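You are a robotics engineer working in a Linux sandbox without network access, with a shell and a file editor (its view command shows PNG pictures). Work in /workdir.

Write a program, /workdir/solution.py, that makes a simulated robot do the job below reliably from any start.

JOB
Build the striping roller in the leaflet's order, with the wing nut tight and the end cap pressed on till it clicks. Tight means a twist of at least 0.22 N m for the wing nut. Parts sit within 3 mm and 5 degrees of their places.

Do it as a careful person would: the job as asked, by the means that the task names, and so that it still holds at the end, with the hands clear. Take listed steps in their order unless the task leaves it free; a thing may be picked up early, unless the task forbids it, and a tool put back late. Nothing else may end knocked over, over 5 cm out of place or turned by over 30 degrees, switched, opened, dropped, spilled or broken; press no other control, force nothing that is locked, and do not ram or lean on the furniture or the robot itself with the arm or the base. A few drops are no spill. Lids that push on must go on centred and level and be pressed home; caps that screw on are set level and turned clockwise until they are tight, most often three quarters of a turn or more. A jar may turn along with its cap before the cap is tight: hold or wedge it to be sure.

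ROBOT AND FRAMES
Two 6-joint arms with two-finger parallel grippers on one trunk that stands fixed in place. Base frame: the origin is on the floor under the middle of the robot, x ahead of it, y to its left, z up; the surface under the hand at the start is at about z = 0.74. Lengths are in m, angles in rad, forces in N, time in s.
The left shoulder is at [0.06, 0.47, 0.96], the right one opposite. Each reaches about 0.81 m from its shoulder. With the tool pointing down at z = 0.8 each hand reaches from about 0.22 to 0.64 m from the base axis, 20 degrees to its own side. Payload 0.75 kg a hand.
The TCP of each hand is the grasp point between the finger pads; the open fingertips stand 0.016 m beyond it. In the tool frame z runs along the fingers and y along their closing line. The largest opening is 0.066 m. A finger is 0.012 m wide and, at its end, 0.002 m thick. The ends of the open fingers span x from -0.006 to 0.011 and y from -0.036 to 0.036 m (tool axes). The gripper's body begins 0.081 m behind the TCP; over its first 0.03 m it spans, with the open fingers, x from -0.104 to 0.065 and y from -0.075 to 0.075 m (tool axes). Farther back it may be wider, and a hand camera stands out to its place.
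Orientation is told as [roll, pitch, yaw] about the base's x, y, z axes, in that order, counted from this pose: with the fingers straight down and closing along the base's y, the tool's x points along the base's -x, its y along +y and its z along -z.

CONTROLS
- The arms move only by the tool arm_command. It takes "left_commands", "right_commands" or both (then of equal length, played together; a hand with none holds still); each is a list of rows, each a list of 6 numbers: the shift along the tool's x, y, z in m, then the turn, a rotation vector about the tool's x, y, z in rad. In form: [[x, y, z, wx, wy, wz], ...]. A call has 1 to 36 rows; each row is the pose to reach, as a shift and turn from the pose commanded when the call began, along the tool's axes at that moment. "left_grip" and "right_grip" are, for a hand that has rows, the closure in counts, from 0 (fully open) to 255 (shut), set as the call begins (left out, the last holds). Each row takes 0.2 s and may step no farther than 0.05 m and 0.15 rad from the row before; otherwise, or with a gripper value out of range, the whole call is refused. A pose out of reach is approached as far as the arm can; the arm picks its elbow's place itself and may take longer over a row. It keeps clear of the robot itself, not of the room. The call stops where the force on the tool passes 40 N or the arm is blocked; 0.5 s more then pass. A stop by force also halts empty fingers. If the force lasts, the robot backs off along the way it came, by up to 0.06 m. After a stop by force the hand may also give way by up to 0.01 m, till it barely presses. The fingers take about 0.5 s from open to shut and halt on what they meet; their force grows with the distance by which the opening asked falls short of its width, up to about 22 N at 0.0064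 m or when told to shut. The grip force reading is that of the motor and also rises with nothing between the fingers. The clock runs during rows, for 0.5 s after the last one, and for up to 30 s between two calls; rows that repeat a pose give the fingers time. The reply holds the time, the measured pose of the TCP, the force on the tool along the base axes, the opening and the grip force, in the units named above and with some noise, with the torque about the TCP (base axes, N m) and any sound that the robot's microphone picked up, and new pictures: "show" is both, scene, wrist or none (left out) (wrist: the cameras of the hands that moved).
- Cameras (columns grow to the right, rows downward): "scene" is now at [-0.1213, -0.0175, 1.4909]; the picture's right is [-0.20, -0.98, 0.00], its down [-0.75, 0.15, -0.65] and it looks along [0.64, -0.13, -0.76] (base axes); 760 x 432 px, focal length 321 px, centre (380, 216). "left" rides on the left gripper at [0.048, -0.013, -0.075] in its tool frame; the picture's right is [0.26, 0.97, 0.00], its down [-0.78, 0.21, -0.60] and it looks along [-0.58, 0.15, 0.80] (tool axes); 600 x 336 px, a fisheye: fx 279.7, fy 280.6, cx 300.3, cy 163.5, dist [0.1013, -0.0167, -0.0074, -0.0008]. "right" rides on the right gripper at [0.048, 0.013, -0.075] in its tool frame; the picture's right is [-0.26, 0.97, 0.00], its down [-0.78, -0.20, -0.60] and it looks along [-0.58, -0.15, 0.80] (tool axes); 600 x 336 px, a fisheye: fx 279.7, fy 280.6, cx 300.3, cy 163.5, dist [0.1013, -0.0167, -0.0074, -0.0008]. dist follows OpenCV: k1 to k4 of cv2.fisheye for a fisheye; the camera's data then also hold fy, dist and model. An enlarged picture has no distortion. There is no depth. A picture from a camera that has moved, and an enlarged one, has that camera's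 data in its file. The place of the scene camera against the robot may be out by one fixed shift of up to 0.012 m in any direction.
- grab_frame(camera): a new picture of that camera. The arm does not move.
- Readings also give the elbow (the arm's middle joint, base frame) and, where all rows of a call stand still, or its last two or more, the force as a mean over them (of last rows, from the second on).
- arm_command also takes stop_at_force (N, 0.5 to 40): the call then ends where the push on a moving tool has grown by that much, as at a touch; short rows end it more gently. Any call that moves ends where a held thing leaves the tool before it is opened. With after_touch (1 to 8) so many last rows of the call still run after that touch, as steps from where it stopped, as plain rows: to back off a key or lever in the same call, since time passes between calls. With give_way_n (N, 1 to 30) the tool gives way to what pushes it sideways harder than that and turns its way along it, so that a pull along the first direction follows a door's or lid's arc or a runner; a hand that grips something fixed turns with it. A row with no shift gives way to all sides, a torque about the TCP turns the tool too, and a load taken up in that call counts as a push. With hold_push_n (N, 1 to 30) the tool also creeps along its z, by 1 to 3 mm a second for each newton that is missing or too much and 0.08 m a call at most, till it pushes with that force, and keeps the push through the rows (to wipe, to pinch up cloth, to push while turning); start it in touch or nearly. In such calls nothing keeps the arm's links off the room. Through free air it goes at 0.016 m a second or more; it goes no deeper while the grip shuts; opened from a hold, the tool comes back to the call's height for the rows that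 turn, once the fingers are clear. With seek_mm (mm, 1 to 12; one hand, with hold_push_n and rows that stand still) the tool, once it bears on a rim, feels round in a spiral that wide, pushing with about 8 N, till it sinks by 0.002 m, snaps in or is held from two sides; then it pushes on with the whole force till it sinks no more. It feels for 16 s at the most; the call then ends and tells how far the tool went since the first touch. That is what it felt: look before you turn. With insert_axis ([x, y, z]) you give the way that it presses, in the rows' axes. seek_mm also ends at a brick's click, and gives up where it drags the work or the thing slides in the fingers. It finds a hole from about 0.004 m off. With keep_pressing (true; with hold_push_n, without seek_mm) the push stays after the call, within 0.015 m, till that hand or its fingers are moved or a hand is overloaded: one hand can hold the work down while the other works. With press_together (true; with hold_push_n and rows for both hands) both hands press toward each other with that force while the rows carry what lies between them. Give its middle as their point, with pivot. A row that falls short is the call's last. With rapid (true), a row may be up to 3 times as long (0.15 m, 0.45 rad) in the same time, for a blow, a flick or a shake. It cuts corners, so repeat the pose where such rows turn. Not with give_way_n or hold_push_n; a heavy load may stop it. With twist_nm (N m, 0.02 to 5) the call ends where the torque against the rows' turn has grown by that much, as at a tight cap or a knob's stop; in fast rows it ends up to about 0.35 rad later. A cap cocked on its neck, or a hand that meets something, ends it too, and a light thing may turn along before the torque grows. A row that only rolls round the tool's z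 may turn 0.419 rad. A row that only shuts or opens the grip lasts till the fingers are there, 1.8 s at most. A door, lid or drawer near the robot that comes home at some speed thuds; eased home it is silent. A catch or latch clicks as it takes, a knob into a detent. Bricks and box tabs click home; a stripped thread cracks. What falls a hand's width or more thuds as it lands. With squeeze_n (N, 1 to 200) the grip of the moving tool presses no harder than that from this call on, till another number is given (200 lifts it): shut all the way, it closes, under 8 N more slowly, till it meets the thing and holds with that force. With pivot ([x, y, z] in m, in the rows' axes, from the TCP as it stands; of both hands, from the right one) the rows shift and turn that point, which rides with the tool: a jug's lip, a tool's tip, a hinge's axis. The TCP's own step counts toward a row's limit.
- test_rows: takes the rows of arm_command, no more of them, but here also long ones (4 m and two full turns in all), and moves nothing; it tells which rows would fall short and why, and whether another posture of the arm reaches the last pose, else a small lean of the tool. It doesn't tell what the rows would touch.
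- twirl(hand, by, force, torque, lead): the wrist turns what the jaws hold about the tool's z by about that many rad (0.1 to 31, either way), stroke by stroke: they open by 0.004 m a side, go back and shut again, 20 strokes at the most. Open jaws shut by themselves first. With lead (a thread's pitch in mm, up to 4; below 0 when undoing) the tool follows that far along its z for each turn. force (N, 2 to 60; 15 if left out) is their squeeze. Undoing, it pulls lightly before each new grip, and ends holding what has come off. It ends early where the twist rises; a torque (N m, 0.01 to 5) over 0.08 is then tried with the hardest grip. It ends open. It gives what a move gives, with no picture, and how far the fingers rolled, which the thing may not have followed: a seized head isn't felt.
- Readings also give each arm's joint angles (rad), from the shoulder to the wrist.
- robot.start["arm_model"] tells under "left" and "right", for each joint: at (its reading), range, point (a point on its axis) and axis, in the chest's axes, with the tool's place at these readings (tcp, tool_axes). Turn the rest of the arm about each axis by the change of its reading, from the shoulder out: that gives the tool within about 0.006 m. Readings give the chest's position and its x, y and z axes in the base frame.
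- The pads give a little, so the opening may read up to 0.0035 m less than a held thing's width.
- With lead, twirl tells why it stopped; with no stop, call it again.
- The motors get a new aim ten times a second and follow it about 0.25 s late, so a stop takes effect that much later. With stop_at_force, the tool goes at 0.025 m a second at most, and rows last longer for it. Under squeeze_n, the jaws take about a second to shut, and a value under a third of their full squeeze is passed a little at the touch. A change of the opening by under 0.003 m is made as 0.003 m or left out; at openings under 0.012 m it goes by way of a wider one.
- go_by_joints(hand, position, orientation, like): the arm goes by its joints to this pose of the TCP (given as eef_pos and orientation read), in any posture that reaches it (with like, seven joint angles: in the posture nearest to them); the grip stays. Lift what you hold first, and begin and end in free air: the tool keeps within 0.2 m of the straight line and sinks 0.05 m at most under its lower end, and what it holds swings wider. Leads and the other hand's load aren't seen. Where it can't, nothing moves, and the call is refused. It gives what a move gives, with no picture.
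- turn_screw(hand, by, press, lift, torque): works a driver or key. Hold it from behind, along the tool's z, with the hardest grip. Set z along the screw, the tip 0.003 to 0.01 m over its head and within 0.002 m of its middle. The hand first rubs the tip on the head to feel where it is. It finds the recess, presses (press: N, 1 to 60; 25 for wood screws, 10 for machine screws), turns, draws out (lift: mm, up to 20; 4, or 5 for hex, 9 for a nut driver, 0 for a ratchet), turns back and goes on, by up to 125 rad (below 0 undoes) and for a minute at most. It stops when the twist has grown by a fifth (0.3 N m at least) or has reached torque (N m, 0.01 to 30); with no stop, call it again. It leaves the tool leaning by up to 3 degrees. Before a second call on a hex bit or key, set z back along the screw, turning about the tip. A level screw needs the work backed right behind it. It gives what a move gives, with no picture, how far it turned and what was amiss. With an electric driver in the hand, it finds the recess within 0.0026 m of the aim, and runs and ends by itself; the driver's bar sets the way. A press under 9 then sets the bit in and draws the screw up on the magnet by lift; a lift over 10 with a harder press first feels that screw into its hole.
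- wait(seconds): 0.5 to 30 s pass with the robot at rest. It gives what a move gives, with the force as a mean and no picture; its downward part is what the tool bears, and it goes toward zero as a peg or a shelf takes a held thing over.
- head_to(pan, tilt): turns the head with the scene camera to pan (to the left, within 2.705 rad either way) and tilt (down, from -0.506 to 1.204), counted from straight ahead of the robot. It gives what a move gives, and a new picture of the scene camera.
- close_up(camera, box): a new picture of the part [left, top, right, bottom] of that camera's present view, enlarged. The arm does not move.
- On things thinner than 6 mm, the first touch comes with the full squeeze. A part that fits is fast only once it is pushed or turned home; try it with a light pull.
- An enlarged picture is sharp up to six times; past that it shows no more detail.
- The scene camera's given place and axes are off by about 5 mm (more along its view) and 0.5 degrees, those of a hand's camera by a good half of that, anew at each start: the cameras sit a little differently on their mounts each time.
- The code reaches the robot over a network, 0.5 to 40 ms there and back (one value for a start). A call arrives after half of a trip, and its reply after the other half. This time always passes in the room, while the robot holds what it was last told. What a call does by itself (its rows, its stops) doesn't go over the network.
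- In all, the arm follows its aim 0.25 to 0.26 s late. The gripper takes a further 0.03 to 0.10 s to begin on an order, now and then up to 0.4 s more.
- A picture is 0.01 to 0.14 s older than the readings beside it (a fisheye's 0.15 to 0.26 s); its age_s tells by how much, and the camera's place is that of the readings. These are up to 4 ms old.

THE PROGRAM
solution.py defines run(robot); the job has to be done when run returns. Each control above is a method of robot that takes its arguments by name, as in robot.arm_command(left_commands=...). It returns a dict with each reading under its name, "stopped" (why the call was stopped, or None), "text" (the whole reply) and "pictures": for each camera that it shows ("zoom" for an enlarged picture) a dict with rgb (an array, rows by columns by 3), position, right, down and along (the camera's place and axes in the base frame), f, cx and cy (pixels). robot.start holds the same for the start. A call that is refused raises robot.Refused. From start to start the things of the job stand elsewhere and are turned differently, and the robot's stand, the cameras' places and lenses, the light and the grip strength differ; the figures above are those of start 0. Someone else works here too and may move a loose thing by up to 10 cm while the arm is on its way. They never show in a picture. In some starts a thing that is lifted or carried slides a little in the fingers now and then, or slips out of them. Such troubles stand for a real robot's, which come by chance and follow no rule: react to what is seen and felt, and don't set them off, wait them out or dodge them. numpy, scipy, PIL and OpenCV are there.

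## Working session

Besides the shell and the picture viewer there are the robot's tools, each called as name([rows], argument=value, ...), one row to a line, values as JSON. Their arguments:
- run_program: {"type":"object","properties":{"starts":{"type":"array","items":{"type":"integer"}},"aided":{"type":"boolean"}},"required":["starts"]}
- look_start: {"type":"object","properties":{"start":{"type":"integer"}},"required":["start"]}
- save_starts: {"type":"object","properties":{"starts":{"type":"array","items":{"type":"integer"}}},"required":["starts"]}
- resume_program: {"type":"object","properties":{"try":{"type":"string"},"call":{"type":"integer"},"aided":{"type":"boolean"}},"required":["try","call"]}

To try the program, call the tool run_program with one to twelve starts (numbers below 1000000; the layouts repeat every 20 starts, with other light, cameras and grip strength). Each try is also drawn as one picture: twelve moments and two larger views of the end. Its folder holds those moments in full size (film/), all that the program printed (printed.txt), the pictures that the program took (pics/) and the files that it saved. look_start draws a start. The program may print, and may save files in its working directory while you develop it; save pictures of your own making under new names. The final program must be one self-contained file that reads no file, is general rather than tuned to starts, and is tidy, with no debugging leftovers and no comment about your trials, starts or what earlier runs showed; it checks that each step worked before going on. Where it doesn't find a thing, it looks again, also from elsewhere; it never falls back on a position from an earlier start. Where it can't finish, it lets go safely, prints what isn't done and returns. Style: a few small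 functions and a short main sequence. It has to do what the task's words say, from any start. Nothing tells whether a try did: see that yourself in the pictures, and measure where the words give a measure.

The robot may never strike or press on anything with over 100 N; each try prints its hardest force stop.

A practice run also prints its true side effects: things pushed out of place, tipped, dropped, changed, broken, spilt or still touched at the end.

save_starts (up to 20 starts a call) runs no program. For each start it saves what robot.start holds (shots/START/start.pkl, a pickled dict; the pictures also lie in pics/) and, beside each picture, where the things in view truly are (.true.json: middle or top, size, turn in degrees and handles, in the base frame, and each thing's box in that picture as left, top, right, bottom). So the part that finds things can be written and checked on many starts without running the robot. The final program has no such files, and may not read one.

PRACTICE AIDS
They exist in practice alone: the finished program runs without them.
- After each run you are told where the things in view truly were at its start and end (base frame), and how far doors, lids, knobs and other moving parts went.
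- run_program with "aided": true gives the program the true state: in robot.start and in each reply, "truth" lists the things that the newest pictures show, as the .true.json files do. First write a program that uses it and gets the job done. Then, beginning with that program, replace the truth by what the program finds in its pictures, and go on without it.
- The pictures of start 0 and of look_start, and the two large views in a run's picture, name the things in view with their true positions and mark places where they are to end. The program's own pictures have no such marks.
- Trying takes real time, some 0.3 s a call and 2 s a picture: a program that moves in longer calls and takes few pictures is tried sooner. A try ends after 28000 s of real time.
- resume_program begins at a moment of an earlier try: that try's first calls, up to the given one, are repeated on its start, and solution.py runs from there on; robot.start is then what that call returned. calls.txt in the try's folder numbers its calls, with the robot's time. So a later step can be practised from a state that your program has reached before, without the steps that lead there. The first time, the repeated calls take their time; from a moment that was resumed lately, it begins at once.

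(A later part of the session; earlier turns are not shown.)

```bash
cd /workdir; cat src/g_mount.py src/h_nut.py src/i_run.py; cat build.sh; cat dev/trace.py; cat /tmp/var.py
```

```text
# -------------------------------------------------------------------------------- work at the axle

def watch(left, tilt=TILT, shown=0):
    """A view from the left hand's post that takes in the axle's top and this much more of it."""
    left.travel(left.post, tilt, height=0)
    return left.view(left.axle.at - shown / 2 * UP, 0.042 + 0.35 * shown)


def axle_in(view, axle, length, within):
    """The axle's tip within this of an earlier fit, and as far away; length is how much of it shows."""
    fit = view.locate(rod(length), axle.at, axle.axes, within, 0.002, stiffness=max(STIFF, 0.003 / length))
    at = view.eye + unit(fit.at - view.eye) * np.linalg.norm(axle.at - view.eye)
    return fit._replace(at=at) if fit.score > 0.55 else axle._replace(score=fit.score)


def seen_by_right(right, name, bare):
    """The held part and, sideways, what shows of the axle under it; also gives that side."""
    def in_part(points):
        x, y, z = np.moveaxis((axle.at + points @ axle.axes.T - held.at) @ held.axes, -1, 0)
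        return (np.hypot(x, y) < part.radius + 0.001) & (z > -0.001) & (z < part.height + 0.001)

    part, axle = PARTS[name], right.axle
    view = right.view(right.held.at - 0.005 * UP, max(1.3 * span_of(name) + 0.008, 0.03))
    held = view.locate(part.shape, right.held.at, right.held.axes, 0.002)
    if held.score < 0.5 or not right.grips(name):
        check_load(right, name)
        held = right.held
    right.hold(held)
    shape = view.uncovered(rod(bare, with_tip=False), axle.at, axle.axes, in_part)
    if len(shape.points) >= 8:
        fit = view.locate(shape, axle.at, axle.axes, 0.005, 0.001, stiffness=STIFF if bare > 0.04 else 0.15)
        if fit.score > 0.35:
            axle = fit
        elif len(shape.points) > 24:
            raise Hitch("the right camera has lost the axle")
    side = unit(np.cross(axle.axes[:, 2], right.axle.at - view.eye))
    return held, axle._replace(at=right.axle.at + (axle.at - right.axle.at) @ side * side), side


def gauge(bench, name, backdrop):
    """By both hands' cameras: the way across to the axle, the gap over its tip, and the lean of the held part."""
    left, right = bench.hands
    held, axle, side = seen_by_right(right, name, bench.bare)
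    up, way = axle.axes[:, 2], axle.at - held.at
    to_left = turn(np.cross(up, left.axle.axes[:, 2]))
    view = left.view(left.axle.at, 0.042)
    axle2 = view.follow(backdrop, left.axle) if -way @ up > 0.002 else left.axle
    at, axes = axle2.at - to_left @ way, to_left @ held.axes
    shape = view.uncovered(PARTS[name].shape, at, axes, right.in_fingers)
    held2 = view.without(backdrop).locate(shape, at, axes, 0.006 if bench.tips else 0.012, 0.003, (-0.04, 0, 0.04))
    if held2.score < 0.3:
        raise Hitch(f"the {name} cannot be made out over the axle")
    side2 = unit(np.cross(axle2.axes[:, 2], axle2.at - view.eye))
    rise2, way2 = unit(np.cross(side2, axle2.at - view.eye)), axle2.at - held2.at
    way = np.linalg.solve([side, side2 @ to_left, rise2 @ to_left], [way @ side, way2 @ side2, way2 @ rise2])
    bench.tips.append((held.at + way)[2])
    stray = bench.tips[-1] - np.median(bench.tips[-5:])
    way -= (stray - np.clip(stray, -0.0015, 0.0015)) * up
    right.axle = axle._replace(at=held.at + way)
    leans = [(up - held.axes[:, 2]) @ side, (axle2.axes - held2.axes)[:, 2] @ side2, 0]
    return way - way @ up * up, -way @ up, np.linalg.solve([side, side2 @ to_left, up], leans)


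def thread(bench, name):
    """Lines the held part up over the axle and lowers it, again and again until it is seen to be on."""
    hand = bench.right
    hand.travel(hand.axle.at + 0.05 * UP, hand.tilt, hand.roll)
    check_load(hand, name)
    backdrop = watch(bench.left)
    bench.left.axle = axle_in(backdrop, bench.left.axle, min(bench.bare, 0.04), 0.007)
    if bench.left.axle.score < 0.42:
        raise Hitch("the left camera has lost the axle")
    hand.bring(hand.held.at, hand.axle.at + 0.014 * UP, hand.attitude(hand.held.axes[:, 2], hand.axle.axes[:, 2]))
    for _ in range(18):
        across, gap, lean = gauge(bench, name, backdrop)
        up = hand.axle.axes[:, 2]
        if hand.threaded:
            return
        if gap > 0.007 and np.linalg.norm(lean) > 0.025:
            hand.bring(hand.held.at, hand.held.at + across + (0.009 - gap) * up, hand.attitude(up, unit(up + lean)))
        else:
            hand.settle(hand.at + across + (0.0042 - gap) * up)
            if 0.0015 < gap < 0.008 and np.linalg.norm(across) < 0.003:
                hand.nudge(-0.012 * up, step=0.003, planar=True)
    raise Hitch(f"the {name} did not go onto the axle")


def start_nut(hand):
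    """Swings the held nut round before it meets the thread; so it gets tight where the fingers can push its wings."""
    up, path = hand.axle.axes[:, 2], []
    swing = wrap(WINGS_AT_START + hand.azimuth(hand.held.at) - heading(hand.held.axes[:, 0]))
    hand.nudge(((hand.axle.at - hand.held.at) @ up - 0.0135) * up, step=0.004)
    with suppress(Hitch):
        for spin in turn(np.radians(np.linspace(0, np.clip(swing, -36, 36), 10))[:, None] * up):
            at = hand.held.at + spin @ (hand.at - hand.held.at)
            path.append(hand.linkage.inverse(at, spin @ hand.axes, (path or [hand.q])[-1], upright=False))
    hand.play(path)
    hand.grip(OPEN)
    hand.play(path[::-2] + path[:1])


def press(hand, way, most):
    """Pushes down the axle, harder and harder up to most (in N), until it clicks or the hand has sunk this way."""
    up, start = hand.axle.axes[:, 2], hand.at
    for force in np.arange(5, most + 1, 2.5):
        if not hand.clicked and (start - hand.at) @ up < way:
            hand.push(-force * up)
    hand.push(0 * up)


def let_go(hand, name):
    """Slides the held part farther down the axle and lets it go."""
    up = hand.axle.axes[:, 2]
    if name == "wing nut":
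        start_nut(hand)
    else:
        if name == "end cap":
            press(hand, 0.012 - (hand.axle.at - hand.held.at) @ up, 25)
        else:
            hand.nudge(-0.01 * up, step=0.004)
        hand.grip(OPEN)
    hand.load = None
    hand.line(hand.at - 0.04 * hand.outward(hand.at) + 0.06 * UP)


def grip_again(hand, name, depth):
    """Grips a part that hangs on the axle with its foot this far under the tip."""
    hand.travel(hand.axle.at + 0.05 * UP)
    hand.bring(hand.tip, hand.axle.at + (PARTS[name].height / 2 - 0.004 - depth) * hand.axle.axes[:, 2])
    hand.grip(SHUT)
    hand.hold(hand.axle._replace(at=hand.axle.at - depth * hand.axle.axes[:, 2]))


def depth_on_axle(bench, name):
    """How far under the tip a part of this name is seen, over those that were there before; None if it is not."""
    part, left, best, found = PARTS[name], bench.left, 0.47, None
    spins = np.radians(range(0, 180, 10) if name == "wing nut" else [0])
    for tilt, shown in (TILT, min(bench.bare, 0.055)), (20, bench.bare), (30, bench.bare):
        view = watch(left, tilt, shown)
        axle = left.axle if tilt == TILT else axle_in(view, left.axle, max(bench.bare - part.height, 0.01), 0.018)
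        up = axle.axes[:, 2]
        side = unit(np.cross(up, axle.at - view.eye))
        places = np.array([axle.at - depth * up + aside * side for aside in np.arange(-0.005, 0.0051, 0.001)
                           for depth in np.arange(0, 0.012 if name == "end cap" else 1.15 * shown + 0.004, 0.001)])
        for fit in view.search(part.shape, places, axle.axes @ turn(spins[:, None] * UP)):
            score, at, _ = view.refine(part.shape, fit, STIFF)
            if score > best and (axle.at - at) @ up < bench.bare + 0.011:
                best, found = score, (axle.at - at) @ up
        if best > 0.6:
            break
    return found


def inspect(bench, name):
    """How far under the tip the part is. Where it is not seen, both hands find the axle anew for a second look."""
    depth = depth_on_axle(bench, name)
    if depth is not None:
        return depth
    bench.tips.clear()
    for hand in bench.hands:
        with suppress(Hitch):
            find_axle(hand, hand.axle.at, bench.bare)
    return depth_on_axle(bench, name)


def mount(bench, name):
    """Puts one part on the axle, with new tries after a hitch, until it has slid down or, as the cap, clicked."""
    trouble, depth = f"the {name} did not get to its place", None
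    enough = 0 if name == "wing nut" else min(0.05, 0.85 * bench.bare)
    for _ in range(8):
        under_way = depth is not None
        try:
            if under_way:
                grip_again(bench.right, name, depth)
            else:
                fetch(bench, name)
                under_way = True
                thread(bench, name)
            let_go(bench.right, name)
        except Hitch as hitch:
            trouble = hitch.args[0]
            for hand in bench.hands:
                recover(hand)
        depth = inspect(bench, name) if under_way else None
        if depth is not None and (bench.right.clicked if name == "end cap" else depth > enough):
            bench.bare -= PARTS[name].height
            return
    raise Hitch(trouble)


# ---------------------------------------------------------------------------------- the wing nut
# The hand cannot stand over the axle, so it turns the nut in strokes, swinging round it while it
# leans. Yaw and wings are angles from the arm's own direction, and a stroke lowers both.

LEAN, SWING = 50, 38  # the hand's tilt, and how far the arm can then yaw either way
WINGS_AT_START = 40  # and again when the nut meets the disc
GRIPS = (0, 15, 40), (90, 5, 12)  # on hub and wing tips: the yaw against the wings, its play ahead and behind
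TWIST, TIGHT = 0.38, 0.27  # N m aimed at and accepted: the job's 0.22 and a margin for the reading


def axes_at(hand, at):
    up = hand.axle.axes[:, 2]
    side = unit(np.cross(up, hand.outward(at)))
    return np.c_[np.cross(side, up), side, up]


def stance(hand, at, yaw, q):
    """Joint angles that set the fingertips on both sides of this point of the axle."""
    axes = axes_at(hand, at) @ aim(yaw, LEAN)
    return hand.linkage.inverse(at - axes @ hand.corner, axes, q, upright=False)


def sweep(hand, track, start, end, **options):
    """Swings from yaw to yaw, with the fingertips at the places that track gives for each."""
    path = [hand.q]
    for yaw in np.linspace(start, end, int(abs(end - start) / 8) + 2)[1:]:
        path.append(stance(hand, track(yaw), yaw, path[-1]))
    hand.play(path[1:], **options)


def see_nut(hand, at, within):
    """The place of the nut's foot, the angle of its wings, and its gap to the end disc."""
    axes, shape, disc = axes_at(hand, at), PARTS["wing nut"].shape, PARTS["end disc"]
    turns = [axes @ turn(np.radians(spin) * UP) for spin in range(0, 180, 5)]
    for least, within, layers in ((0.56, within, 3), (0.48, within + 0.007, 7)):
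        view = hand.view(at + 0.004 * UP, 0.03 + within)
        places = view.lattice(at, within, within, layers)
        fits = sorted((view.search(shape, places, turns[i:i + 6], keep=1)[0] for i in range(0, 36, 6)), key=score_of)
        nut = max((view.refine(shape, fit, [STIFF, STIFF, FREE]) for fit in fits[-layers:]), key=score_of)
        if nut.score > least:
            up = nut.axes[:, 2]
            under = view.best(disc.shape, nut.at - np.arange(0.006, 0.02, 0.0005)[:, None] * up, [nut.axes], STIFF)
            return nut.at, wrap(heading(nut.axes[:, 0] @ axes)), (nut.at - under.at) @ up - disc.height
    raise Hitch("the wing nut is not seen on the axle")


def yaw_to_grip(wings):
    """The yaw that starts the longest stroke."""
    return max(min(SWING, wrap(wings + angle) + ahead) for angle, ahead, behind in GRIPS
               if wrap(wings + angle) - behind < SWING)


def can_grip(wings, yaw):
    return any(-behind - 1 < wrap(yaw - wings - angle) < ahead + 6 for angle, ahead, behind in GRIPS)


def learn_track(hand):
    """Where the nut's foot seems to be at each yaw, as the factors of a parabola."""
    def nearest(yaw):
        return places[min(places, key=lambda known: abs(known - yaw))]

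    up, yaws = hand.axle.axes[:, 2], [0, -25, -SWING, 25, SWING]
    hand.travel(hand.axle.at + 0.045 * UP, LEAN)
    hand.bring(hand.tip, hand.axle.at + 0.005 * up)
    places = {0: see_nut(hand, hand.axle.at - 0.022 * up, 0.01)[0]}
    for start, end in zip([0] + yaws, yaws):
        sweep(hand, lambda yaw: nearest(yaw) + 0.016 * up, start, end)
        places[end] = see_nut(hand, nearest(end), 0.012)[0]
    return np.polyfit(list(places), list(places.values()), 2)


def stroke(hand, track, yaw, seated):
    """Grips and swings; gives the yaw and twist reached. On the disc it goes in steps and rests to feel the twist."""
    twist = 0
    for end in np.linspace(-10, -SWING, 5) if seated else [-SWING]:
        if end < yaw and twist < TWIST:
            sweep(hand, track, yaw, end, grip=SHUT, pause=4 * (hand.width > 0.06))
            yaw = end
            if seated:
                hand.call("wait", seconds=1.5)
                twist = hand.torque @ hand.axle.axes[:, 2]
    return yaw, twist


def turn_nut(hand):
    """Turns the nut stroke by stroke until it stands on the disc and bears the twist."""
    up, curve, lift = hand.axle.axes[:, 2], learn_track(hand), 0.006

    def foot(yaw):
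        return np.array([yaw ** 2, yaw, 1]) @ curve

    def track(yaw):
        return foot(yaw) + lift * up

    yaw, goal, leeway = SWING, SWING, 0.003
    for _ in range(80):
        sweep(hand, track, yaw, goal, grip=OPEN, pause=4 * (hand.width < 0.06))
        at, wings, gap = see_nut(hand, foot(goal), 0.004)
        curve[2] += (at - foot(goal)) * [0.3, 0.3, 1]
        low = 0.004 - (hand.tip - at) @ up
        yaw, goal, lift = goal, yaw_to_grip(wings), np.clip(lift + 0.5 * low, 0.002, 0.01)
        if not can_grip(wings, yaw) or abs(low) > leeway:
            leeway += 0.0007
            continue
        end, twist = stroke(hand, track, yaw, gap < 0.0005)
        if twist > TIGHT:
            print(f"The wing nut bears {twist:.2f} N m.")
            return
        yaw, goal, leeway = end, yaw_to_grip(wrap(wings + end - yaw)), 0.003
    raise Hitch("the wing nut did not get tight")


def tighten(bench):
    bench.left.park()
    for tries_left in range(7, -1, -1):
        try:
            return turn_nut(bench.right)
        except Hitch:
            if not tries_left:
                raise
        finally:
            recover(bench.right)


# --------------------------------------------------------------------------------------- the job

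def run(robot):
    bench = Bench(robot)
    steps = bench.todo
    try:
        prepare(bench)
        while steps:
            mount(bench, steps[0])
            if steps[0] == "wing nut":
                tighten(bench)
            steps.pop(0)
        print("The roller is built.")
    except Hitch as hitch:
        print(f"Not done: {', '.join(steps)}; {hitch.args[0]}.")
    for hand in bench.hands:
        try:
            recover(hand) if steps else hand.park()
        except Hitch:
            print(f"The {hand.side} hand could not be cleared.")
cd /workdir; cat src/*.py "$@" > solution.py; python3 -m pyflakes solution.py 2>/dev/null; cd /tmp && python3 -c "exec(open('/workdir/solution.py').read())"


# ======================= development overlay (not part of the final program)
import pickle, functools, time, builtins, traceback
np.set_printoptions(precision=4, suppress=True, linewidth=200)
LIMIT = [2600]
OUT = open('log.txt', 'w'); FITS = []; RB = []
def say(*a): builtins.print(*a, file=OUT, flush=True)
NM = {'narrow ring': 'narrow foam ring', 'wide ring': 'wide foam ring'}
class Log:
    def __init__(s, robot):
        s.r = robot; s.start = robot.start; s.Refused = robot.Refused; s.log = []; s.last = dict(robot.start)
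    def __getattr__(s, n):
        def f(**k):
            if s.last['clock'] > LIMIT[0]: raise TimeoutError('overlay limit')
            r = getattr(s.r, n)(**k)
            q = {a: b for a, b in r.items() if a != 'pictures'}
            q['pictures'] = {c: {a: b for a, b in p.items() if a != 'rgb'} for c, p in r.get('pictures', {}).items()}
            s.log.append((n, k, q, None)); s.last.update(r)
            if n in ('arm_command', 'go_by_joints'):
                t = [l for l in r['text'].split('\n') if not l.startswith(('left_', 'right_', 'chest', 'head', 'clock', 'stops so far')) and 'joints allow' not in l]
                if t or r['stopped']: say('   >>', len(s.log), r['stopped'], t, r['right_contact_force'], r['right_wrist_torque'])
            return r
        return f
def tr(name, near=None):
    T = [t for t in RB[0].last.get('truth', []) if t['name'] == NM.get(name, name)]
    if not T: return ''
    t = min(T, key=lambda t: np.linalg.norm(np.array(t['centre']) - (near if near is not None else [0.605, -0.039, 0.95]))); return t['centre'], t['tilt'], t['yaw']
def mm(v): return np.round(np.array(v) * 1000, 1).tolist()
def stamp(): return '#%d t%.0f' % (len(RB[0].log), RB[0].last['clock'])
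def traced(name, show, owner=None):
    f = getattr(owner, name) if owner else globals()[name]
    def g(*a, **k):
        n = len(FITS)
        try: r = f(*a, **k)
        except Hitch as h:
            say(' ', stamp(), name, 'HITCH', h.args[0], 'fits', n, [round(float(x[2][0]), 2) for x in FITS[n:]][-6:]); raise
        say(' ', stamp(), name, 'f%d' % n, [round(float(x[2][0]), 2) for x in FITS[n:]][:8] if name not in ('pick', 'mount', 'thread') else '', *show(r, *a, **k)); return r
    setattr(owner, name, g) if owner else globals().__setitem__(name, g)
_init, _best = View.__init__, View.best
def init(s, p): _init(s, p); s.n = len(RB[0].log)
def best(s, shape, *a, **k):
    f = _best(s, shape, *a, **k); FITS.append((s.n, shape.edges((s.eye - f.at) @ f.axes)[0], tuple(f))); return f
View.__init__, View.best = init, best
_refine = View.refine
def refine(s, shape, first, stiffness):
    f = _refine(s, shape, first, stiffness)
    if np.ndim(stiffness): FITS.append((s.n, shape.edges((s.eye - f.at) @ f.axes)[0], tuple(f)))
    return f
View.refine = refine
def B(h): o = h.outward(h.at); return np.array([o, np.cross(UP, o), UP])
traced('find_fingers', lambda r, h: (h.side, mm(h.corner)), Hand)
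traced('find_axle', lambda r, h, g, s: (h.side, mm(h.axle.at - g), h.axle.axes[:, 2]))
traced('choose', lambda r, b, n, f: (n, r[1].side, r[0].at[:2], round(r[0].score, 2), 'room', mm(room(r[1], r[0].at, r[3], r[2])), 'tilt', r[2], len(r[3]) - len(b.frame)))
traced('free_spot', lambda r, b, o, *a: (r[:2], [mm(room(h, r, o)) for h in b.hands]))
traced('first_look', lambda r, h, t, tilt: (mm(r.at - t.at), r.axes[:, 2]))
traced('check_load', lambda r, h, n: (h.width, mm(B(h) @ (h.tip - h.held.at)), tr(n, h.at)))
traced('pick', lambda r, h, t, *a: ([round(float(x[2][0]), 2) for x in FITS[-7:]],))
traced('put', lambda r, h, at, *a: (mm(h.at - at - 0.07 * UP),))
traced('axle_in', lambda r, v, a, *b: (mm(r.at - a.at),))
traced('gauge', lambda r, b, n, bd: ('e', mm(B(b.right)[:2] @ r[0]), 'gap', mm(r[1]), 'lean', np.round(np.degrees(B(b.right)[:2] @ r[2]), 1).tolist(), tr(n)))
traced('depth_on_axle', lambda r, b, n: (r and mm(r), mm(b.bare), tr(n)))
traced('start_nut', lambda r, h: (RB[0].last['right_contact_force'],))
traced('grip_again', lambda r, h, n, d: (h.width, RB[0].last['right_contact_force']))
traced('see_nut', lambda r, h, at, w: (mm(B(h) @ (r[0] - at)), 'tip', mm(B(h) @ (h.tip - r[0])), 'wings %.0f' % r[1], 'gap', mm(r[2]), tr('wing nut')))
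traced('sweep', lambda r, h, t, a, b, *c, **k: ('%.0f -> %.0f' % (a, b), h.width, RB[0].last['right_contact_force'], RB[0].last['right_wrist_torque']))
traced('push', lambda r, h, f: (np.round(f), h.at, RB[0].last['right_contact_force']), Arm)
traced('stroke', lambda r, h, t, y, s: (s, r))
traced('press', lambda r, h, w, m: (mm(w), m, h.clicked, tr('end cap')))
traced('recover', lambda r, h: (h.side,))
BENCH = []
def state(b):
    return {h.side: {k: v for k, v in h.__dict__.items() if k not in ('robot', 'camera', 'linkage')} for h in b.hands}, {k: v for k, v in b.__dict__.items() if k not in ('robot', 'left', 'right', 'hands')}
def plain(x):
    if isinstance(x, Fit): return ('Fit', *x)
    if isinstance(x, Thing): return ('Thing', *x)
    if isinstance(x, dict): return {k: plain(v) for k, v in x.items()}
    if isinstance(x, (list, tuple)): return type(x)(plain(v) for v in x)
    return x
POINTS = {}
def checkpoint(label, b):
    POINTS[len(RB[0].log)] = label, pickle.dumps(plain(state(b))); say('POINT', label, stamp())
_mount, _tighten = mount, tighten
def mount(b, name): checkpoint(name, b); _mount(b, name)
def tighten(b): checkpoint('tighten', b); _tighten(b)
_run = run
def run(robot):
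    rb = Log(robot); RB.append(rb)
    try: globals().get('main', _run)(rb)
    except Exception: say(traceback.format_exc()); builtins.print(traceback.format_exc()[-600:])
    finally:
        st = {a: b for a, b in rb.start.items() if a != 'pictures'}
        st['cameras'] = {c: {a: (b.shape if a == 'rgb' else b) for a, b in p.items()} for c, p in rb.start['pictures'].items()}
        pickle.dump((st, rb.log), open('log.pkl', 'wb')); pickle.dump(FITS, open('fits.pkl', 'wb')); pickle.dump(POINTS, open('points.pkl', 'wb'))

_press, _gauge = press, gauge
DONE = set()
def press(hand, way, most):
    if VAR % 2 == 0 and 'press' not in DONE:
        DONE.add('press'); say('VARIANT weak press'); hand.nudge(-0.004 * hand.axle.axes[:, 2], step=0.004); return
    _press(hand, way, most)
def gauge(bench, name, backdrop):
    r = _gauge(bench, name, backdrop)
    k = len(bench.todo)
    if k == [1, 2, 3, 7][VAR // 2 % 4] and k not in DONE and r[1] < 0.006 and not bench.right.threaded:
        DONE.add(k); raise Hitch('VARIANT forced hitch')
    return r
def main(rb):
    global VAR
    VAR = int(round(rb.start['right_eef_pos'][0] * 1e4))
    say('VARIANT', VAR % 2, VAR // 2 % 4); _run(rb)
```

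```bash
cd /workdir; for s in 33 44 50 41 42; do echo "== $s"; awk '/POINT end cap/{f=1} f' runs/042_start$s/log.txt | grep -E "push|press|grip_again|depth_on|VARIANT|>>|recover" | cut -c1-220 | head -60; done
```

```text
== 33
VARIANT weak press
  #1260 t1728 depth_on_axle f506 [] 10.6 16.6 ([0.605, -0.039, 0.927], 0, -152.0)
  #1263 t1734 grip_again f506 [] 0.0148 [7.9, 6.7, 1.1]
  #1264 t1735 push f506 [] [-0.  0. -5.] [ 0.6021 -0.0429  0.9382] [11.7, 9.0, 1.0]
  #1265 t1736 push f506 [] [-0.  0. -7.] [ 0.6018 -0.0431  0.9381] [11.7, 8.6, 3.0]
  #1266 t1738 push f506 [] [ -0.   0. -10.] [ 0.6004 -0.0428  0.9382] [5.2, 3.4, 0.6]
  #1267 t1739 push f506 [] [ -0.   1. -12.] [ 0.6    -0.0427  0.9383] [-0.3, 0.1, 1.9]
  #1268 t1740 push f506 [] [ -0.   1. -15.] [ 0.6002 -0.0424  0.938 ] [8.9, 6.8, 5.9]
  #1269 t1741 push f506 [] [ -0.   1. -17.] [ 0.6001 -0.0424  0.9379] [10.0, 7.2, 7.6]
  #1270 t1743 push f506 [] [ -0.   1. -20.] [ 0.6    -0.0424  0.9379] [8.1, 5.5, 7.2]
  #1271 t1744 push f506 [] [ -1.   1. -22.] [ 0.5999 -0.0424  0.9377] [14.8, 11.2, 11.9]
  #1272 t1745 push f506 [] [ -1.   1. -25.] [ 0.5992 -0.0424  0.9371] [11.7, 9.5, 11.5]
  #1273 t1747 push f506 [] [ 0. -0.  0.] [ 0.5997 -0.0425  0.9533] [-8.1, -6.8, -1.1]
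  #1273 t1747 press f506 [] 1.4 25 False ([0.603, -0.038, 0.943], 3, -152.0)
  #1277 t1751 depth_on_axle f506 [] 10.2 16.6 ([0.604, -0.038, 0.928], 0, -151.0)
  #1280 t1756 grip_again f506 [] 0.0148 [6.4, 5.1, -0.2]
  #1281 t1758 push f506 [] [-0.  0. -5.] [ 0.6023 -0.0442  0.9414] [9.1, 6.3, 1.4]
  #1282 t1759 push f506 [] [-0.  0. -7.] [ 0.6017 -0.0434  0.9414] [7.3, 6.2, 1.8]
  #1283 t1760 push f506 [] [ -0.   0. -10.] [ 0.6014 -0.0434  0.9409] [0.3, 1.5, 0.3]
  #1284 t1762 push f506 [] [ -0.   1. -12.] [ 0.6009 -0.0431  0.9412] [1.2, 2.0, 2.6]
  #1285 t1763 push f506 [] [ -0.   1. -15.] [ 0.6012 -0.0429  0.9407] [7.6, 6.9, 5.4]
  #1286 t1764 push f506 [] [ -0.   1. -17.] [ 0.6008 -0.0427  0.9404] [1.6, 3.4, 3.8]
  #1287 t1766 push f506 [] [ -0.   1. -20.] [ 0.6002 -0.0426  0.9408] [7.0, 5.9, 7.5]
  #1288 t1767 push f506 [] [ -1.   1. -22.] [ 0.6002 -0.0426  0.9406] [4.9, 5.5, 9.9]
  #1289 t1768 push f506 [] [ -1.   1. -25.] [ 0.6004 -0.0424  0.9403] [9.4, 9.0, 13.0]
  #1290 t1770 push f506 [] [ 0. -0.  0.] [ 0.602  -0.0435  0.9567] [-9.9, -7.9, -1.7]
  #1290 t1770 press f506 [] 1.8 25 False ([0.605, -0.04, 0.944], 3, -150.0)
  #1294 t1774 depth_on_axle f506 [] 10.1 16.6 ([0.605, -0.039, 0.927], 0, -151.0)
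  #1297 t1780 grip_again f506 [] 0.0148 [11.6, 10.0, -0.1]
  #1298 t1781 push f506 [] [-0.  0. -5.] [ 0.6029 -0.0445  0.9422] [7.4, 6.0, 1.0]
  #1299 t1782 push f506 [] [-0.  0. -7.] [ 0.6027 -0.0441  0.9418] [9.9, 7.7, 3.8]
  #1300 t1784 push f506 [] [ -0.   0. -10.] [ 0.6022 -0.044   0.9417] [9.0, 6.2, 3.2]
  #1301 t1785 push f506 [] [ -0.   1. -12.] [ 0.6013 -0.0431  0.9416] [9.8, 8.3, 5.4]
  #1302 t1786 push f506 [] [ -0.   1. -15.] [ 0.601  -0.0429  0.9415] [10.9, 9.3, 7.3]
  #1303 t1788 push f506 [] [ -0.   1. -17.] [ 0.6005 -0.0425  0.9419] [10.0, 8.0, 8.9]
  #1304 t1789 push f506 [] [ -0.   1. -20.] [ 0.6007 -0.0427  0.9415] [11.2, 8.9, 9.5]
  #1305 t1790 push f506 [] [ -1.   1. -22.] [ 0.6003 -0.0425  0.9414] [7.9, 6.9, 10.3]
  #1306 t1792 push f506 [] [ -1.   1. -25.] [ 0.6004 -0.0424  0.9411] [12.8, 10.3, 12.6]
   >> 1307 None ['heard: snap'] [-12.1, -9.1, -3.2] [0.22, -0.17, 0.06]
  #1307 t1793 push f506 [] [ 0. -0.  0.] [ 0.6002 -0.0431  0.9521] [-12.1, -9.1, -3.2]
  #1307 t1793 press f506 [] 1.9 25 True ([0.603, -0.039, 0.938], 4, -153.0)
  #1315 t1801 depth_on_axle f506 [0.47, 0.48] 7.4 16.6 ([0.604, -0.039, 0.935], 3, -153.0)
== 44
  #1490 t1905 push f777 [] [ 0. -1. -5.] [ 0.6015 -0.0304  0.9355] [8.8, 6.1, 1.1]
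  #1491 t1906 push f777 [] [ 1. -1. -7.] [ 0.6014 -0.0302  0.9344] [4.6, 4.8, 2.4]
  #1492 t1907 push f777 [] [  1.  -1. -10.] [ 0.6011 -0.0303  0.9344] [4.4, 3.9, 2.7]
  #1493 t1909 push f777 [] [  1.  -2. -12.] [ 0.6012 -0.0304  0.9342] [2.5, 0.4, 5.6]
  #1494 t1910 push f777 [] [  1.  -2. -15.] [ 0.6004 -0.0309  0.9347] [-5.7, -3.6, 1.7]
  #1495 t1911 push f777 [] [  1.  -2. -17.] [ 0.6008 -0.0309  0.9342] [-0.8, 0.2, 5.7]
  #1496 t1912 push f777 [] [  1.  -3. -20.] [ 0.6008 -0.0309  0.9342] [3.2, 4.7, 10.5]
  #1497 t1914 push f777 [] [  2.  -3. -22.] [ 0.6008 -0.031   0.9342] [-1.8, -2.7, 9.0]
  #1498 t1915 push f777 [] [  2.  -3. -25.] [ 0.6008 -0.031   0.9342] [1.1, 0.6, 13.0]
  #1499 t1916 push f777 [] [-0.  0.  0.] [ 0.6018 -0.0306  0.9522] [-8.9, -7.6, -1.4]
  #1499 t1916 press f777 [] 5.9 25 False ([0.605, -0.04, 0.946], 2, -150.0)
  #1503 t1921 depth_on_axle f777 [] 12.4 16.6 ([0.605, -0.04, 0.928], 0, -149.0)
  #1507 t1927 grip_again f777 [] 0.0146 [-6.2, -3.4, 2.5]
  #1508 t1928 push f777 [] [-0.  0.  0.] [ 0.5992 -0.0308  0.922 ] [-4.2, -3.1, 1.5]
  #1508 t1928 press f777 [] -0.4 25 False ([0.606, -0.042, 0.928], 4, -145.0)
  #1512 t1933 depth_on_axle f777 [] 12.5 16.6 ([0.605, -0.04, 0.928], 1, -124.0)
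  #1516 t1939 grip_again f777 [] 0.0137 [-4.6, -2.2, 3.0]
  #1517 t1940 push f777 [] [-0.  0.  0.] [ 0.5994 -0.0306  0.9238] [-4.1, -2.7, 2.6]
  #1517 t1940 press f777 [] -0.5 25 False ([0.606, -0.041, 0.928], 7, -124.0)
  #1521 t1945 depth_on_axle f777 [] 12.2 16.6 ([0.605, -0.04, 0.928], 1, -126.0)
  #1525 t1951 grip_again f777 [] 0.0139 [1.8, 2.1, 2.7]
  #1526 t1953 push f777 [] [-0.  0.  0.] [ 0.5985 -0.0312  0.9227] [0.3, 2.5, 3.7]
  #1526 t1953 press f777 [] -0.2 25 False ([0.606, -0.041, 0.928], 5, -125.0)
  #1530 t1957 depth_on_axle f777 [] 11.2 16.6 ([0.605, -0.04, 0.928], 1, -127.0)
  #1534 t1964 grip_again f777 [] 0.0137 [0.8, 3.3, 2.6]
  #1535 t1965 push f777 [] [ 0. -1. -5.] [ 0.5994 -0.0306  0.9212] [3.3, 4.7, 8.4]
  #1536 t1966 push f777 [] [ 1. -1. -7.] [ 0.5991 -0.0308  0.921 ] [1.8, 2.4, 8.5]
  #1537 t1968 push f777 [] [  1.  -1. -10.] [ 0.5988 -0.0313  0.921 ] [2.6, 3.8, 10.3]
  #1538 t1969 push f777 [] [  1.  -2. -12.] [ 0.5992 -0.031   0.9207] [3.2, 6.3, 14.1]
  #1539 t1970 push f777 [] [  1.  -2. -15.] [ 0.5991 -0.0313  0.9208] [-0.5, 0.8, 14.2]
  #1540 t1972 push f777 [] [  1.  -2. -17.] [ 0.599  -0.0313  0.9207] [2.1, 4.3, 16.0]
  #1541 t1973 push f777 [] [-0.  0.  0.] [ 0.598  -0.0313  0.9218] [-5.5, -3.6, 0.3]
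  #1541 t1973 press f777 [] 0.8 25 False ([0.605, -0.042, 0.928], 5, -128.0)
  #1545 t1978 depth_on_axle f777 [] 13.0 16.6 ([0.605, -0.04, 0.928], 0, -118.0)
  #1549 t1984 grip_again f777 [] 0.0137 [0.6, 1.8, 2.4]
  #1550 t1985 push f777 [] [-0.  0.  0.] [ 0.598  -0.0306  0.9208] [0.1, 1.7, 3.7]
  #1550 t1985 press f777 [] -1.0 25 False ([0.606, -0.041, 0.929], 8, -118.0)
  #1554 t1990 depth_on_axle f777 [] 11.6 16.6 ([0.604, -0.039, 0.927], 0, -119.0)
  #1558 t1997 grip_again f777 [] 0.0137 [2.0, 1.8, 4.2]
  #1559 t1998 push f777 [] [ 0. -1. -5.] [ 0.5991 -0.0307  0.9229] [0.9, 2.6, 6.8]
  #1560 t1999 push f777 [] [ 1. -1. -7.] [ 0.5992 -0.0307  0.9226] [3.1, 4.1, 10.0]
  #1561 t2001 push f777 [] [-0.  0.  0.] [ 0.599  -0.0302  0.9226] [-4.6, -1.7, 3.8]
  #1561 t2001 press f777 [] 0.4 25 False ([0.606, -0.041, 0.928], 8, -121.0)
  #1565 t2005 depth_on_axle f777 [] 12.2 16.6 ([0.606, -0.04, 0.928], 1, -149.0)
  #1569 t2011 grip_again f777 [] 0.0146 [-2.1, -0.2, 3.2]
  #1570 t2013 push f777 [] [-0.  0.  0.] [ 0.5986 -0.0307  0.9229] [-2.3, -0.3, 1.5]
  #1570 t2013 press f777 [] -0.2 25 False ([0.606, -0.041, 0.928], 5, -146.0)
  #1574 t2017 depth_on_axle f777 [] 12.2 16.6 ([0.605, -0.04, 0.928], 0, -135.0)
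  #1579 t2025 recover f777 [] left
  #1584 t2033 recover f777 [] right
== 50
VARIANT weak press
  #1484 t1916 depth_on_axle f733 [] 11.4 16.6 ([0.605, -0.04, 0.928], 0, -153.0)
  #1487 t1921 grip_again f733 [] 0.0146 [4.8, 3.4, 0.7]
  #1488 t1922 push f733 [] [ 0. -0. -5.] [ 0.6012 -0.038   0.9395] [4.2, 2.5, 1.8]
  #1489 t1924 push f733 [] [ 0. -0. -7.] [ 0.6013 -0.0385  0.9376] [1.9, 0.8, 4.7]
  #1490 t1925 push f733 [] [  0.  -0. -10.] [ 0.6012 -0.0386  0.9376] [5.0, 4.8, 6.8]
  #1491 t1926 push f733 [] [  0.  -0. -12.] [ 0.6004 -0.0383  0.9376] [6.1, 6.2, 7.2]
  #1492 t1928 push f733 [] [  0.  -1. -15.] [ 0.6003 -0.0381  0.9375] [7.9, 5.4, 8.7]
  #1493 t1929 push f733 [] [  1.  -1. -17.] [ 0.6002 -0.0382  0.9375] [6.5, 5.7, 10.0]
  #1494 t1930 push f733 [] [  1.  -1. -20.] [ 0.6002 -0.0381  0.9374] [6.2, 5.1, 12.0]
  #1495 t1932 push f733 [] [-0.  0.  0.] [ 0.6    -0.0402  0.9444] [-7.8, -6.2, -2.4]
  #1495 t1932 press f733 [] 0.6 25 False ([0.604, -0.042, 0.934], 2, -155.0)
  #1501 t1938 depth_on_axle f733 [0.5] 14.2 16.6 ([0.604, -0.039, 0.927], 0, -164.0)
  #1504 t1944 grip_again f734 [] 0.0133 [-5.1, -4.0, -0.1]
  #1505 t1945 push f734 [] [-0.  0.  0.] [ 0.6018 -0.0379  0.9319] [-5.2, -3.8, 0.8]
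  #1505 t1945 press f734 [] -2.2 25 False ([0.605, -0.041, 0.928], 1, -167.0)
  #1511 t1953 depth_on_axle f734 [0.55] 5.5 16.6 ([0.605, -0.04, 0.928], 0, -164.0)
  #1514 t1958 grip_again f735 [] 0.0143 [9.5, 8.3, 0.1]
  #1515 t1959 push f735 [] [ 0. -0. -5.] [ 0.6005 -0.0385  0.9422] [12.4, 9.7, 1.9]
  #1516 t1960 push f735 [] [ 0. -0. -7.] [ 0.6001 -0.0382  0.9421] [10.8, 9.7, 2.9]
  #1517 t1962 push f735 [] [  0.  -0. -10.] [ 0.5997 -0.0382  0.9422] [8.3, 7.4, 3.7]
  #1518 t1963 push f735 [] [  0.  -0. -12.] [ 0.5986 -0.0378  0.9425] [-0.4, 0.4, 0.4]
  #1519 t1964 push f735 [] [  0.  -1. -15.] [ 0.5991 -0.0378  0.9421] [9.1, 7.5, 5.3]
  #1520 t1966 push f735 [] [  1.  -1. -17.] [ 0.5988 -0.0378  0.9421] [2.7, 3.2, 4.0]
  #1521 t1967 push f735 [] [  1.  -1. -20.] [ 0.5987 -0.0378  0.9422] [7.6, 6.7, 8.1]
  #1522 t1968 push f735 [] [  1.  -1. -22.] [ 0.599  -0.0376  0.9416] [12.3, 10.4, 13.5]
  #1523 t1970 push f735 [] [  1.  -1. -25.] [ 0.5987 -0.0379  0.9417] [4.0, 4.5, 9.8]
  #1524 t1971 push f735 [] [-0.  0.  0.] [ 0.6017 -0.0394  0.9594] [-10.8, -8.7, -1.1]
  #1524 t1971 press f735 [] 6.5 25 False ([0.607, -0.041, 0.945], 3, -165.0)
   >> 1525 None ['heard: thud'] [-9.8, -7.1, -1.3] [0.1, -0.2, -0.02]
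  #1532 t1980 depth_on_axle f735 [0.83, 0.8] None 16.6 ([0.656, -0.081, 0.76], 88, -97.0)
  #1568 t2012 depth_on_axle f745 [0.82, 0.81] None 16.6 ([0.656, -0.081, 0.76], 88, -97.0)
  #1578 t2024 recover f747 [] left
  #1579 t2026 recover f747 [] right
  #1588 t2033 recover f747 [] left
  #1589 t2034 recover f747 [] right
  #1598 t2041 recover f747 [] left
  #1599 t2042 recover f747 [] right
  #1608 t2050 recover f747 [] left
  #1609 t2051 recover f747 [] right
  #1610 t2052 recover f747 [] left
  #1611 t2054 recover f747 [] right
== 41
VARIANT weak press
  #1322 t1781 depth_on_axle f540 [] 9.4 16.6 ([0.604, -0.039, 0.927], 0, -156.0)
  #1325 t1787 grip_again f540 [] 0.014 [3.8, 3.4, 4.1]
  #1326 t1788 push f540 [] [-0.  0. -5.] [ 0.6061 -0.048   0.9346] [2.0, 2.1, 6.4]
  #1327 t1789 push f540 [] [-0.  1. -7.] [ 0.606  -0.0481  0.9339] [2.4, 1.7, 10.0]
  #1328 t1790 push f540 [] [ -1.   1. -10.] [ 0.6057 -0.0482  0.9338] [-1.3, -0.7, 10.4]
  #1329 t1792 push f540 [] [ -1.   1. -12.] [ 0.6055 -0.0483  0.9337] [5.3, 4.2, 13.6]
  #1330 t1793 push f540 [] [ -1.   1. -15.] [ 0.6055 -0.0481  0.9329] [-3.1, -2.0, 13.5]
  #1331 t1794 push f540 [] [ -1.   2. -17.] [ 0.6056 -0.048   0.9328] [2.2, 1.6, 15.9]
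   >> 1332 None ['heard: snap'] [2.6, 2.6, 15.5] [-0.13, 0.04, 0.09]
  #1332 t1796 push f540 [] [ -1.   2. -20.] [ 0.6046 -0.0473  0.9327] [2.6, 2.6, 15.5]
  #1333 t1797 push f540 [] [ 0. -0.  0.] [ 0.6041 -0.0476  0.9328] [-8.4, -6.2, 0.2]
  #1333 t1797 press f540 [] 2.6 25 True ([0.603, -0.038, 0.927], 5, -158.0)
  #1337 t1802 depth_on_axle f540 [] 12.4 16.6 ([0.604, -0.038, 0.926], 0, -158.0)
== 42
  #1448 t1889 push f612 [] [ 0. -0. -5.] [ 0.6052 -0.0365  0.9327] [5.8, 4.1, 10.8]
  #1449 t1890 push f612 [] [ 0. -0. -7.] [ 0.6052 -0.0368  0.9327] [3.4, 1.8, 11.2]
  #1450 t1891 push f612 [] [  0.  -1. -10.] [ 0.6053 -0.0365  0.9327] [0.4, 0.7, 13.4]
  #1451 t1893 push f612 [] [  0.  -1. -12.] [ 0.6052 -0.0367  0.9327] [0.5, 0.2, 15.1]
  #1452 t1894 push f612 [] [  0.  -1. -15.] [ 0.6048 -0.0367  0.9325] [0.9, -1.1, 16.9]
   >> 1453 None ['heard: snap'] [6.7, 5.9, 19.7] [-0.11, 0.15, 0.02]
  #1453 t1895 push f612 [] [  0.  -1. -17.] [ 0.6049 -0.0368  0.9316] [6.7, 5.9, 19.7]
  #1454 t1896 push f612 [] [-0.  0.  0.] [ 0.6048 -0.0368  0.9315] [-9.6, -9.6, 2.7]
  #1454 t1896 press f612 [] 3.2 25 True ([0.605, -0.039, 0.926], 1, -150.0)
  #1458 t1901 depth_on_axle f612 [] 12.1 16.6 ([0.605, -0.039, 0.926], 0, -150.0)
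```

```bash
cd /workdir; cp -r src /tmp/src_042; cat /tmp/ed.py; cat dev/resume.py; grep -n "POINT\|start_nut" runs/042_start43/log.txt | tail -5; awk '/POINT wing nut/{f=1} f' runs/042_start43/log.txt | cut -c1-230 | sed -n 1,45p; cat /tmp/st4.py
```

```text
import os
def _p(p): return p if os.path.exists(p) else '/workdir/src/'+p
def sub(p,old,new,count=1):
    p=_p(p); s=open(p).read(); assert old in s,(p,old); open(p,'w').write(s.replace(old,new,count))
def between(p,a,b,new):
    p=_p(p); s=open(p).read(); i=s.index(a); j=len(s) if b is None else s.index(b,i); open(p,'w').write(s[:i]+new+s[j:])
"""python3 dev/resume.py RUN CALL > overlay : restores the bench for resume_program"""
import sys, pickle, base64, zlib, numpy as np
from scipy.spatial.transform import Rotation as R
run, call = 'runs/' + sys.argv[1], int(sys.argv[2])
st, log = pickle.load(open(run + '/log.pkl', 'rb')); P = pickle.load(open(run + '/points.pkl', 'rb'))
base = st.get('base', 0); at = max(k for k in P if k + base <= call)
hands, bench = pickle.loads(P[at][1]); DOWN = np.diag([-1., 1, -1])
for n, k, r, _ in log[at:call - base]:
    for side, h in hands.items():
        if n == 'arm_command' and side + '_commands' in k:
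            row = np.array(k[side + '_commands'][-1]); p, a = h['sent']; h['sent'] = p + a @ row[:3], a @ R.from_rotvec(row[3:]).as_matrix()
            if r['stopped']: h['sent'] = np.array(r[side + '_eef_pos']), R.from_euler('xyz', r[side + '_orientation']).as_matrix() @ DOWN
        if n == 'go_by_joints' and k['hand'] == side: h['sent'] = np.array(k['position']), R.from_euler('xyz', k['orientation']).as_matrix() @ DOWN
bench['misses'] = []; st = dict(st, base=call); st.pop('truth', None)
def py(x):
    if isinstance(x, np.ndarray): return ('A', x.tolist())
    if isinstance(x, np.generic): return x.item()
    if isinstance(x, dict): return {k: py(v) for k, v in x.items()}
    if isinstance(x, (list, tuple)): return type(x)(py(v) for v in x)
    return x
print('import base64, zlib\nSAVED = pickle.loads(zlib.decompress(base64.b64decode(%r)))' % base64.b64encode(zlib.compress(pickle.dumps(py((st, hands, bench, P[at][0]))))))
print('''
def revive(x):
    if isinstance(x, tuple) and x and isinstance(x[0], str) and x[0] in ('A', 'Fit', 'Thing'):
        return np.array(x[1]) if x[0] == 'A' else {'Fit': Fit, 'Thing': Thing}[x[0]](*map(revive, x[1:]))
    if isinstance(x, dict): return {k: revive(v) for k, v in x.items()}
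    if isinstance(x, (list, tuple)): return type(x)(revive(v) for v in x)
    return x
def main(rb):
    st, hands, saved, label = revive(SAVED); now = rb.start
    st['pictures'] = {c: dict(p, rgb=np.zeros(p['rgb'], np.uint8)) for c, p in st['cameras'].items()}
    rb.start = st; rb.last = dict(st, **{k: v for k, v in now.items()}); b = Bench(rb); b.__dict__.update(saved)
    r = rb.r.wait(seconds=0.5); rb.last.update(r); st['base'] += 1
    for h in b.hands: h.__dict__.update(hands[h.side]); h.read(r)
    if 'todo' not in saved: b.todo = LEAFLET[LEAFLET.index('wing nut' if label == 'tighten' else label):]
    LIMIT[0] = r['clock'] + 1500; say('RESUMED', label, r['clock']); go_on(b)
''')
167:POINT short spacer #717 t877
185:POINT narrow ring #796 t969
203:POINT end disc #878 t1066
220:POINT wing nut #956 t1160
238:  #1031 t1267 start_nut f314 [] [-4.1, -2.9, -2.4]
POINT wing nut #956 t1160
  #960 t1169 choose f289 [] wing nut left [0.5076 0.1251] 0.76 room 31.0 tilt 5 3
  #963 t1174 first_look f289 [0.75] [-22.8, 10.0, 3.1] [ 0.0101 -0.0554  0.9984]
  #976 t1193 check_load f293 [0.38, 0.57] 0.0168 [-1.4, -6.3, 2.4] ([0.487, 0.127, 0.813], 9, -135.0)
  #976 t1193 pick f289  [0.68, 0.75, 0.68, 0.76, 0.74, 0.38, 0.57]
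  #976 t1193 free_spot f295 [] [0.386 0.   ] [41.4, 75.2]
  #987 t1213 put f295 [] [7.3, 0.2, 3.5]
  #990 t1220 choose f295 [] wing nut right [ 0.3785 -0.004 ] 0.7 room 82.6 tilt 45 3
  #993 t1226 first_look f295 [0.74] [-21.1, 2.7, -11.6] [-0.0452  0.0704  0.9965]
  #1004 t1239 check_load f299 [0.71] 0.0165 [1.0, 0.9, 0.4] ([0.363, -0.002, 0.811], 3, 67.0)
  #1004 t1239 pick f295  [0.38, 0.57, 0.74, 0.78, 0.77, 0.79, 0.71]
  #1008 t1245 check_load f300 [0.7] 0.0163 [0.3, 0.9, 0.3] ([0.607, -0.037, 0.969], 4, 50.0)
  #1010 t1248 axle_in f301 [0.61] [0.1, -0.0, 0.3]
  #1013 t1250 gauge f302 [0.68, 0.84, 0.69] e [-0.6, -6.3] gap 14.1 lean [1.9, -0.2] ([0.601, -0.034, 0.95], 1, 51.0)
  #1016 t1252 gauge f305 [0.67, 0.81, 0.67] e [-1.3, 1.5] gap 8.5 lean [0.7, -0.2] ([0.606, -0.04, 0.945], 1, 50.0)
  #1022 t1256 gauge f308 [0.69, 0.8, 0.75] e [0.5, 1.1] gap 2.7 lean [-1.4, 0.3] ([0.604, -0.04, 0.939], 2, 50.0)
  #1027 t1259 gauge f311 [0.69, 0.76, 0.74] e [0.5, 0.2] gap -12.0 lean [-1.2, -0.0] ([0.603, -0.039, 0.925], 2, 51.0)
   >> 1030 None ['heard: thud'] [4.2, 1.6, -0.8] [-0.16, 0.14, 0.05]
  #1031 t1267 start_nut f314 [] [-4.1, -2.9, -2.4]
  #1036 t1272 axle_in f314 [0.66] [6.6, 7.5, 1.1]
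  #1038 t1273 axle_in f315 [0.82] [4.5, 4.8, 1.5]
  #1038 t1273 depth_on_axle f314 [0.66, 0.82] None 27.0 ([0.684, -0.06, 0.76], 0, -155.0)
  #1046 t1282 find_axle HITCH the axle was not found fits 316 []
  #1056 t1296 find_axle f316 [0.69, 0.68, 0.51, 0.67] right [-0.4, -0.7, -1.2] [-0.0558  0.0999  0.9934]
  #1060 t1299 axle_in f320 [0.67] [7.3, 7.0, 3.3]
  #1062 t1300 axle_in f321 [0.78] [4.6, 4.8, 1.5]
  #1062 t1300 depth_on_axle f320 [0.67, 0.78] None 27.0 ([0.684, -0.06, 0.76], 0, -155.0)
  #1070 t1308 choose HITCH no wing nut was seen within reach fits 322 []
  #1071 t1310 recover f322 [] left
  #1072 t1311 recover f322 [] right
  #1080 t1317 choose f322 [] wing nut right [ 0.5115 -0.2699] 0.5 room 18.8 tilt 45 3
  #1084 t1322 first_look HITCH the wing nut was not found fits 322 [0.08, 0.38]
  #1084 t1322 pick HITCH the wing nut was not found fits 322 [0.08, 0.38]
  #1085 t1332 recover f324 [] left
  #1091 t1340 recover f324 [] right
  #1099 t1346 choose f324 [] wing nut right [ 0.5055 -0.2719] 0.51 room 21.9 tilt 45 3
  #1103 t1351 first_look HITCH the wing nut was not found fits 324 [0.16, 0.41]
  #1103 t1351 pick HITCH the wing nut was not found fits 324 [0.16, 0.41]
  #1104 t1361 recover f326 [] left
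  #1110 t1369 recover f326 [] right
  #1118 t1375 choose f326 [] wing nut right [ 0.5115 -0.2699] 0.52 room 18.8 tilt 45 3
  #1122 t1380 first_look HITCH the wing nut was not found fits 326 [0.17, 0.36]
  #1122 t1380 pick HITCH the wing nut was not found fits 326 [0.17, 0.36]
  #1123 t1390 recover f328 [] left
  #1129 t1398 recover f328 [] right
import pickle,glob,re,numpy as np,sys
np.set_printoptions(precision=1,suppress=True,linewidth=200)
for f in sorted(glob.glob('/workdir/runs/04[12]_start*/log.txt')):
    st,log=pickle.load(open(f.replace('.txt','.pkl'),'rb'))
    for l in open(f):
        m=re.match(r'\s+#(\d+) t\d+ start_nut',l)
        if m:
            n=int(m[1]); z=[1000*log[i-1][2]['right_eef_pos'][2] for i in range(n-6,n+2) if log[i-1][0]!='close_up']
            T=[t for t in log[n-5][2].get('truth',[]) if t['name']=='wing nut']
            print(f.split('/')[-2],n,np.array(z)-z[0],[len(log[i-1][1].get('right_commands',[])) for i in range(n-6,n+2) if log[i-1][0]!='close_up'],T[0]['centre'] if T else '', np.degrees(log[n-4][2]['right_orientation']))
```

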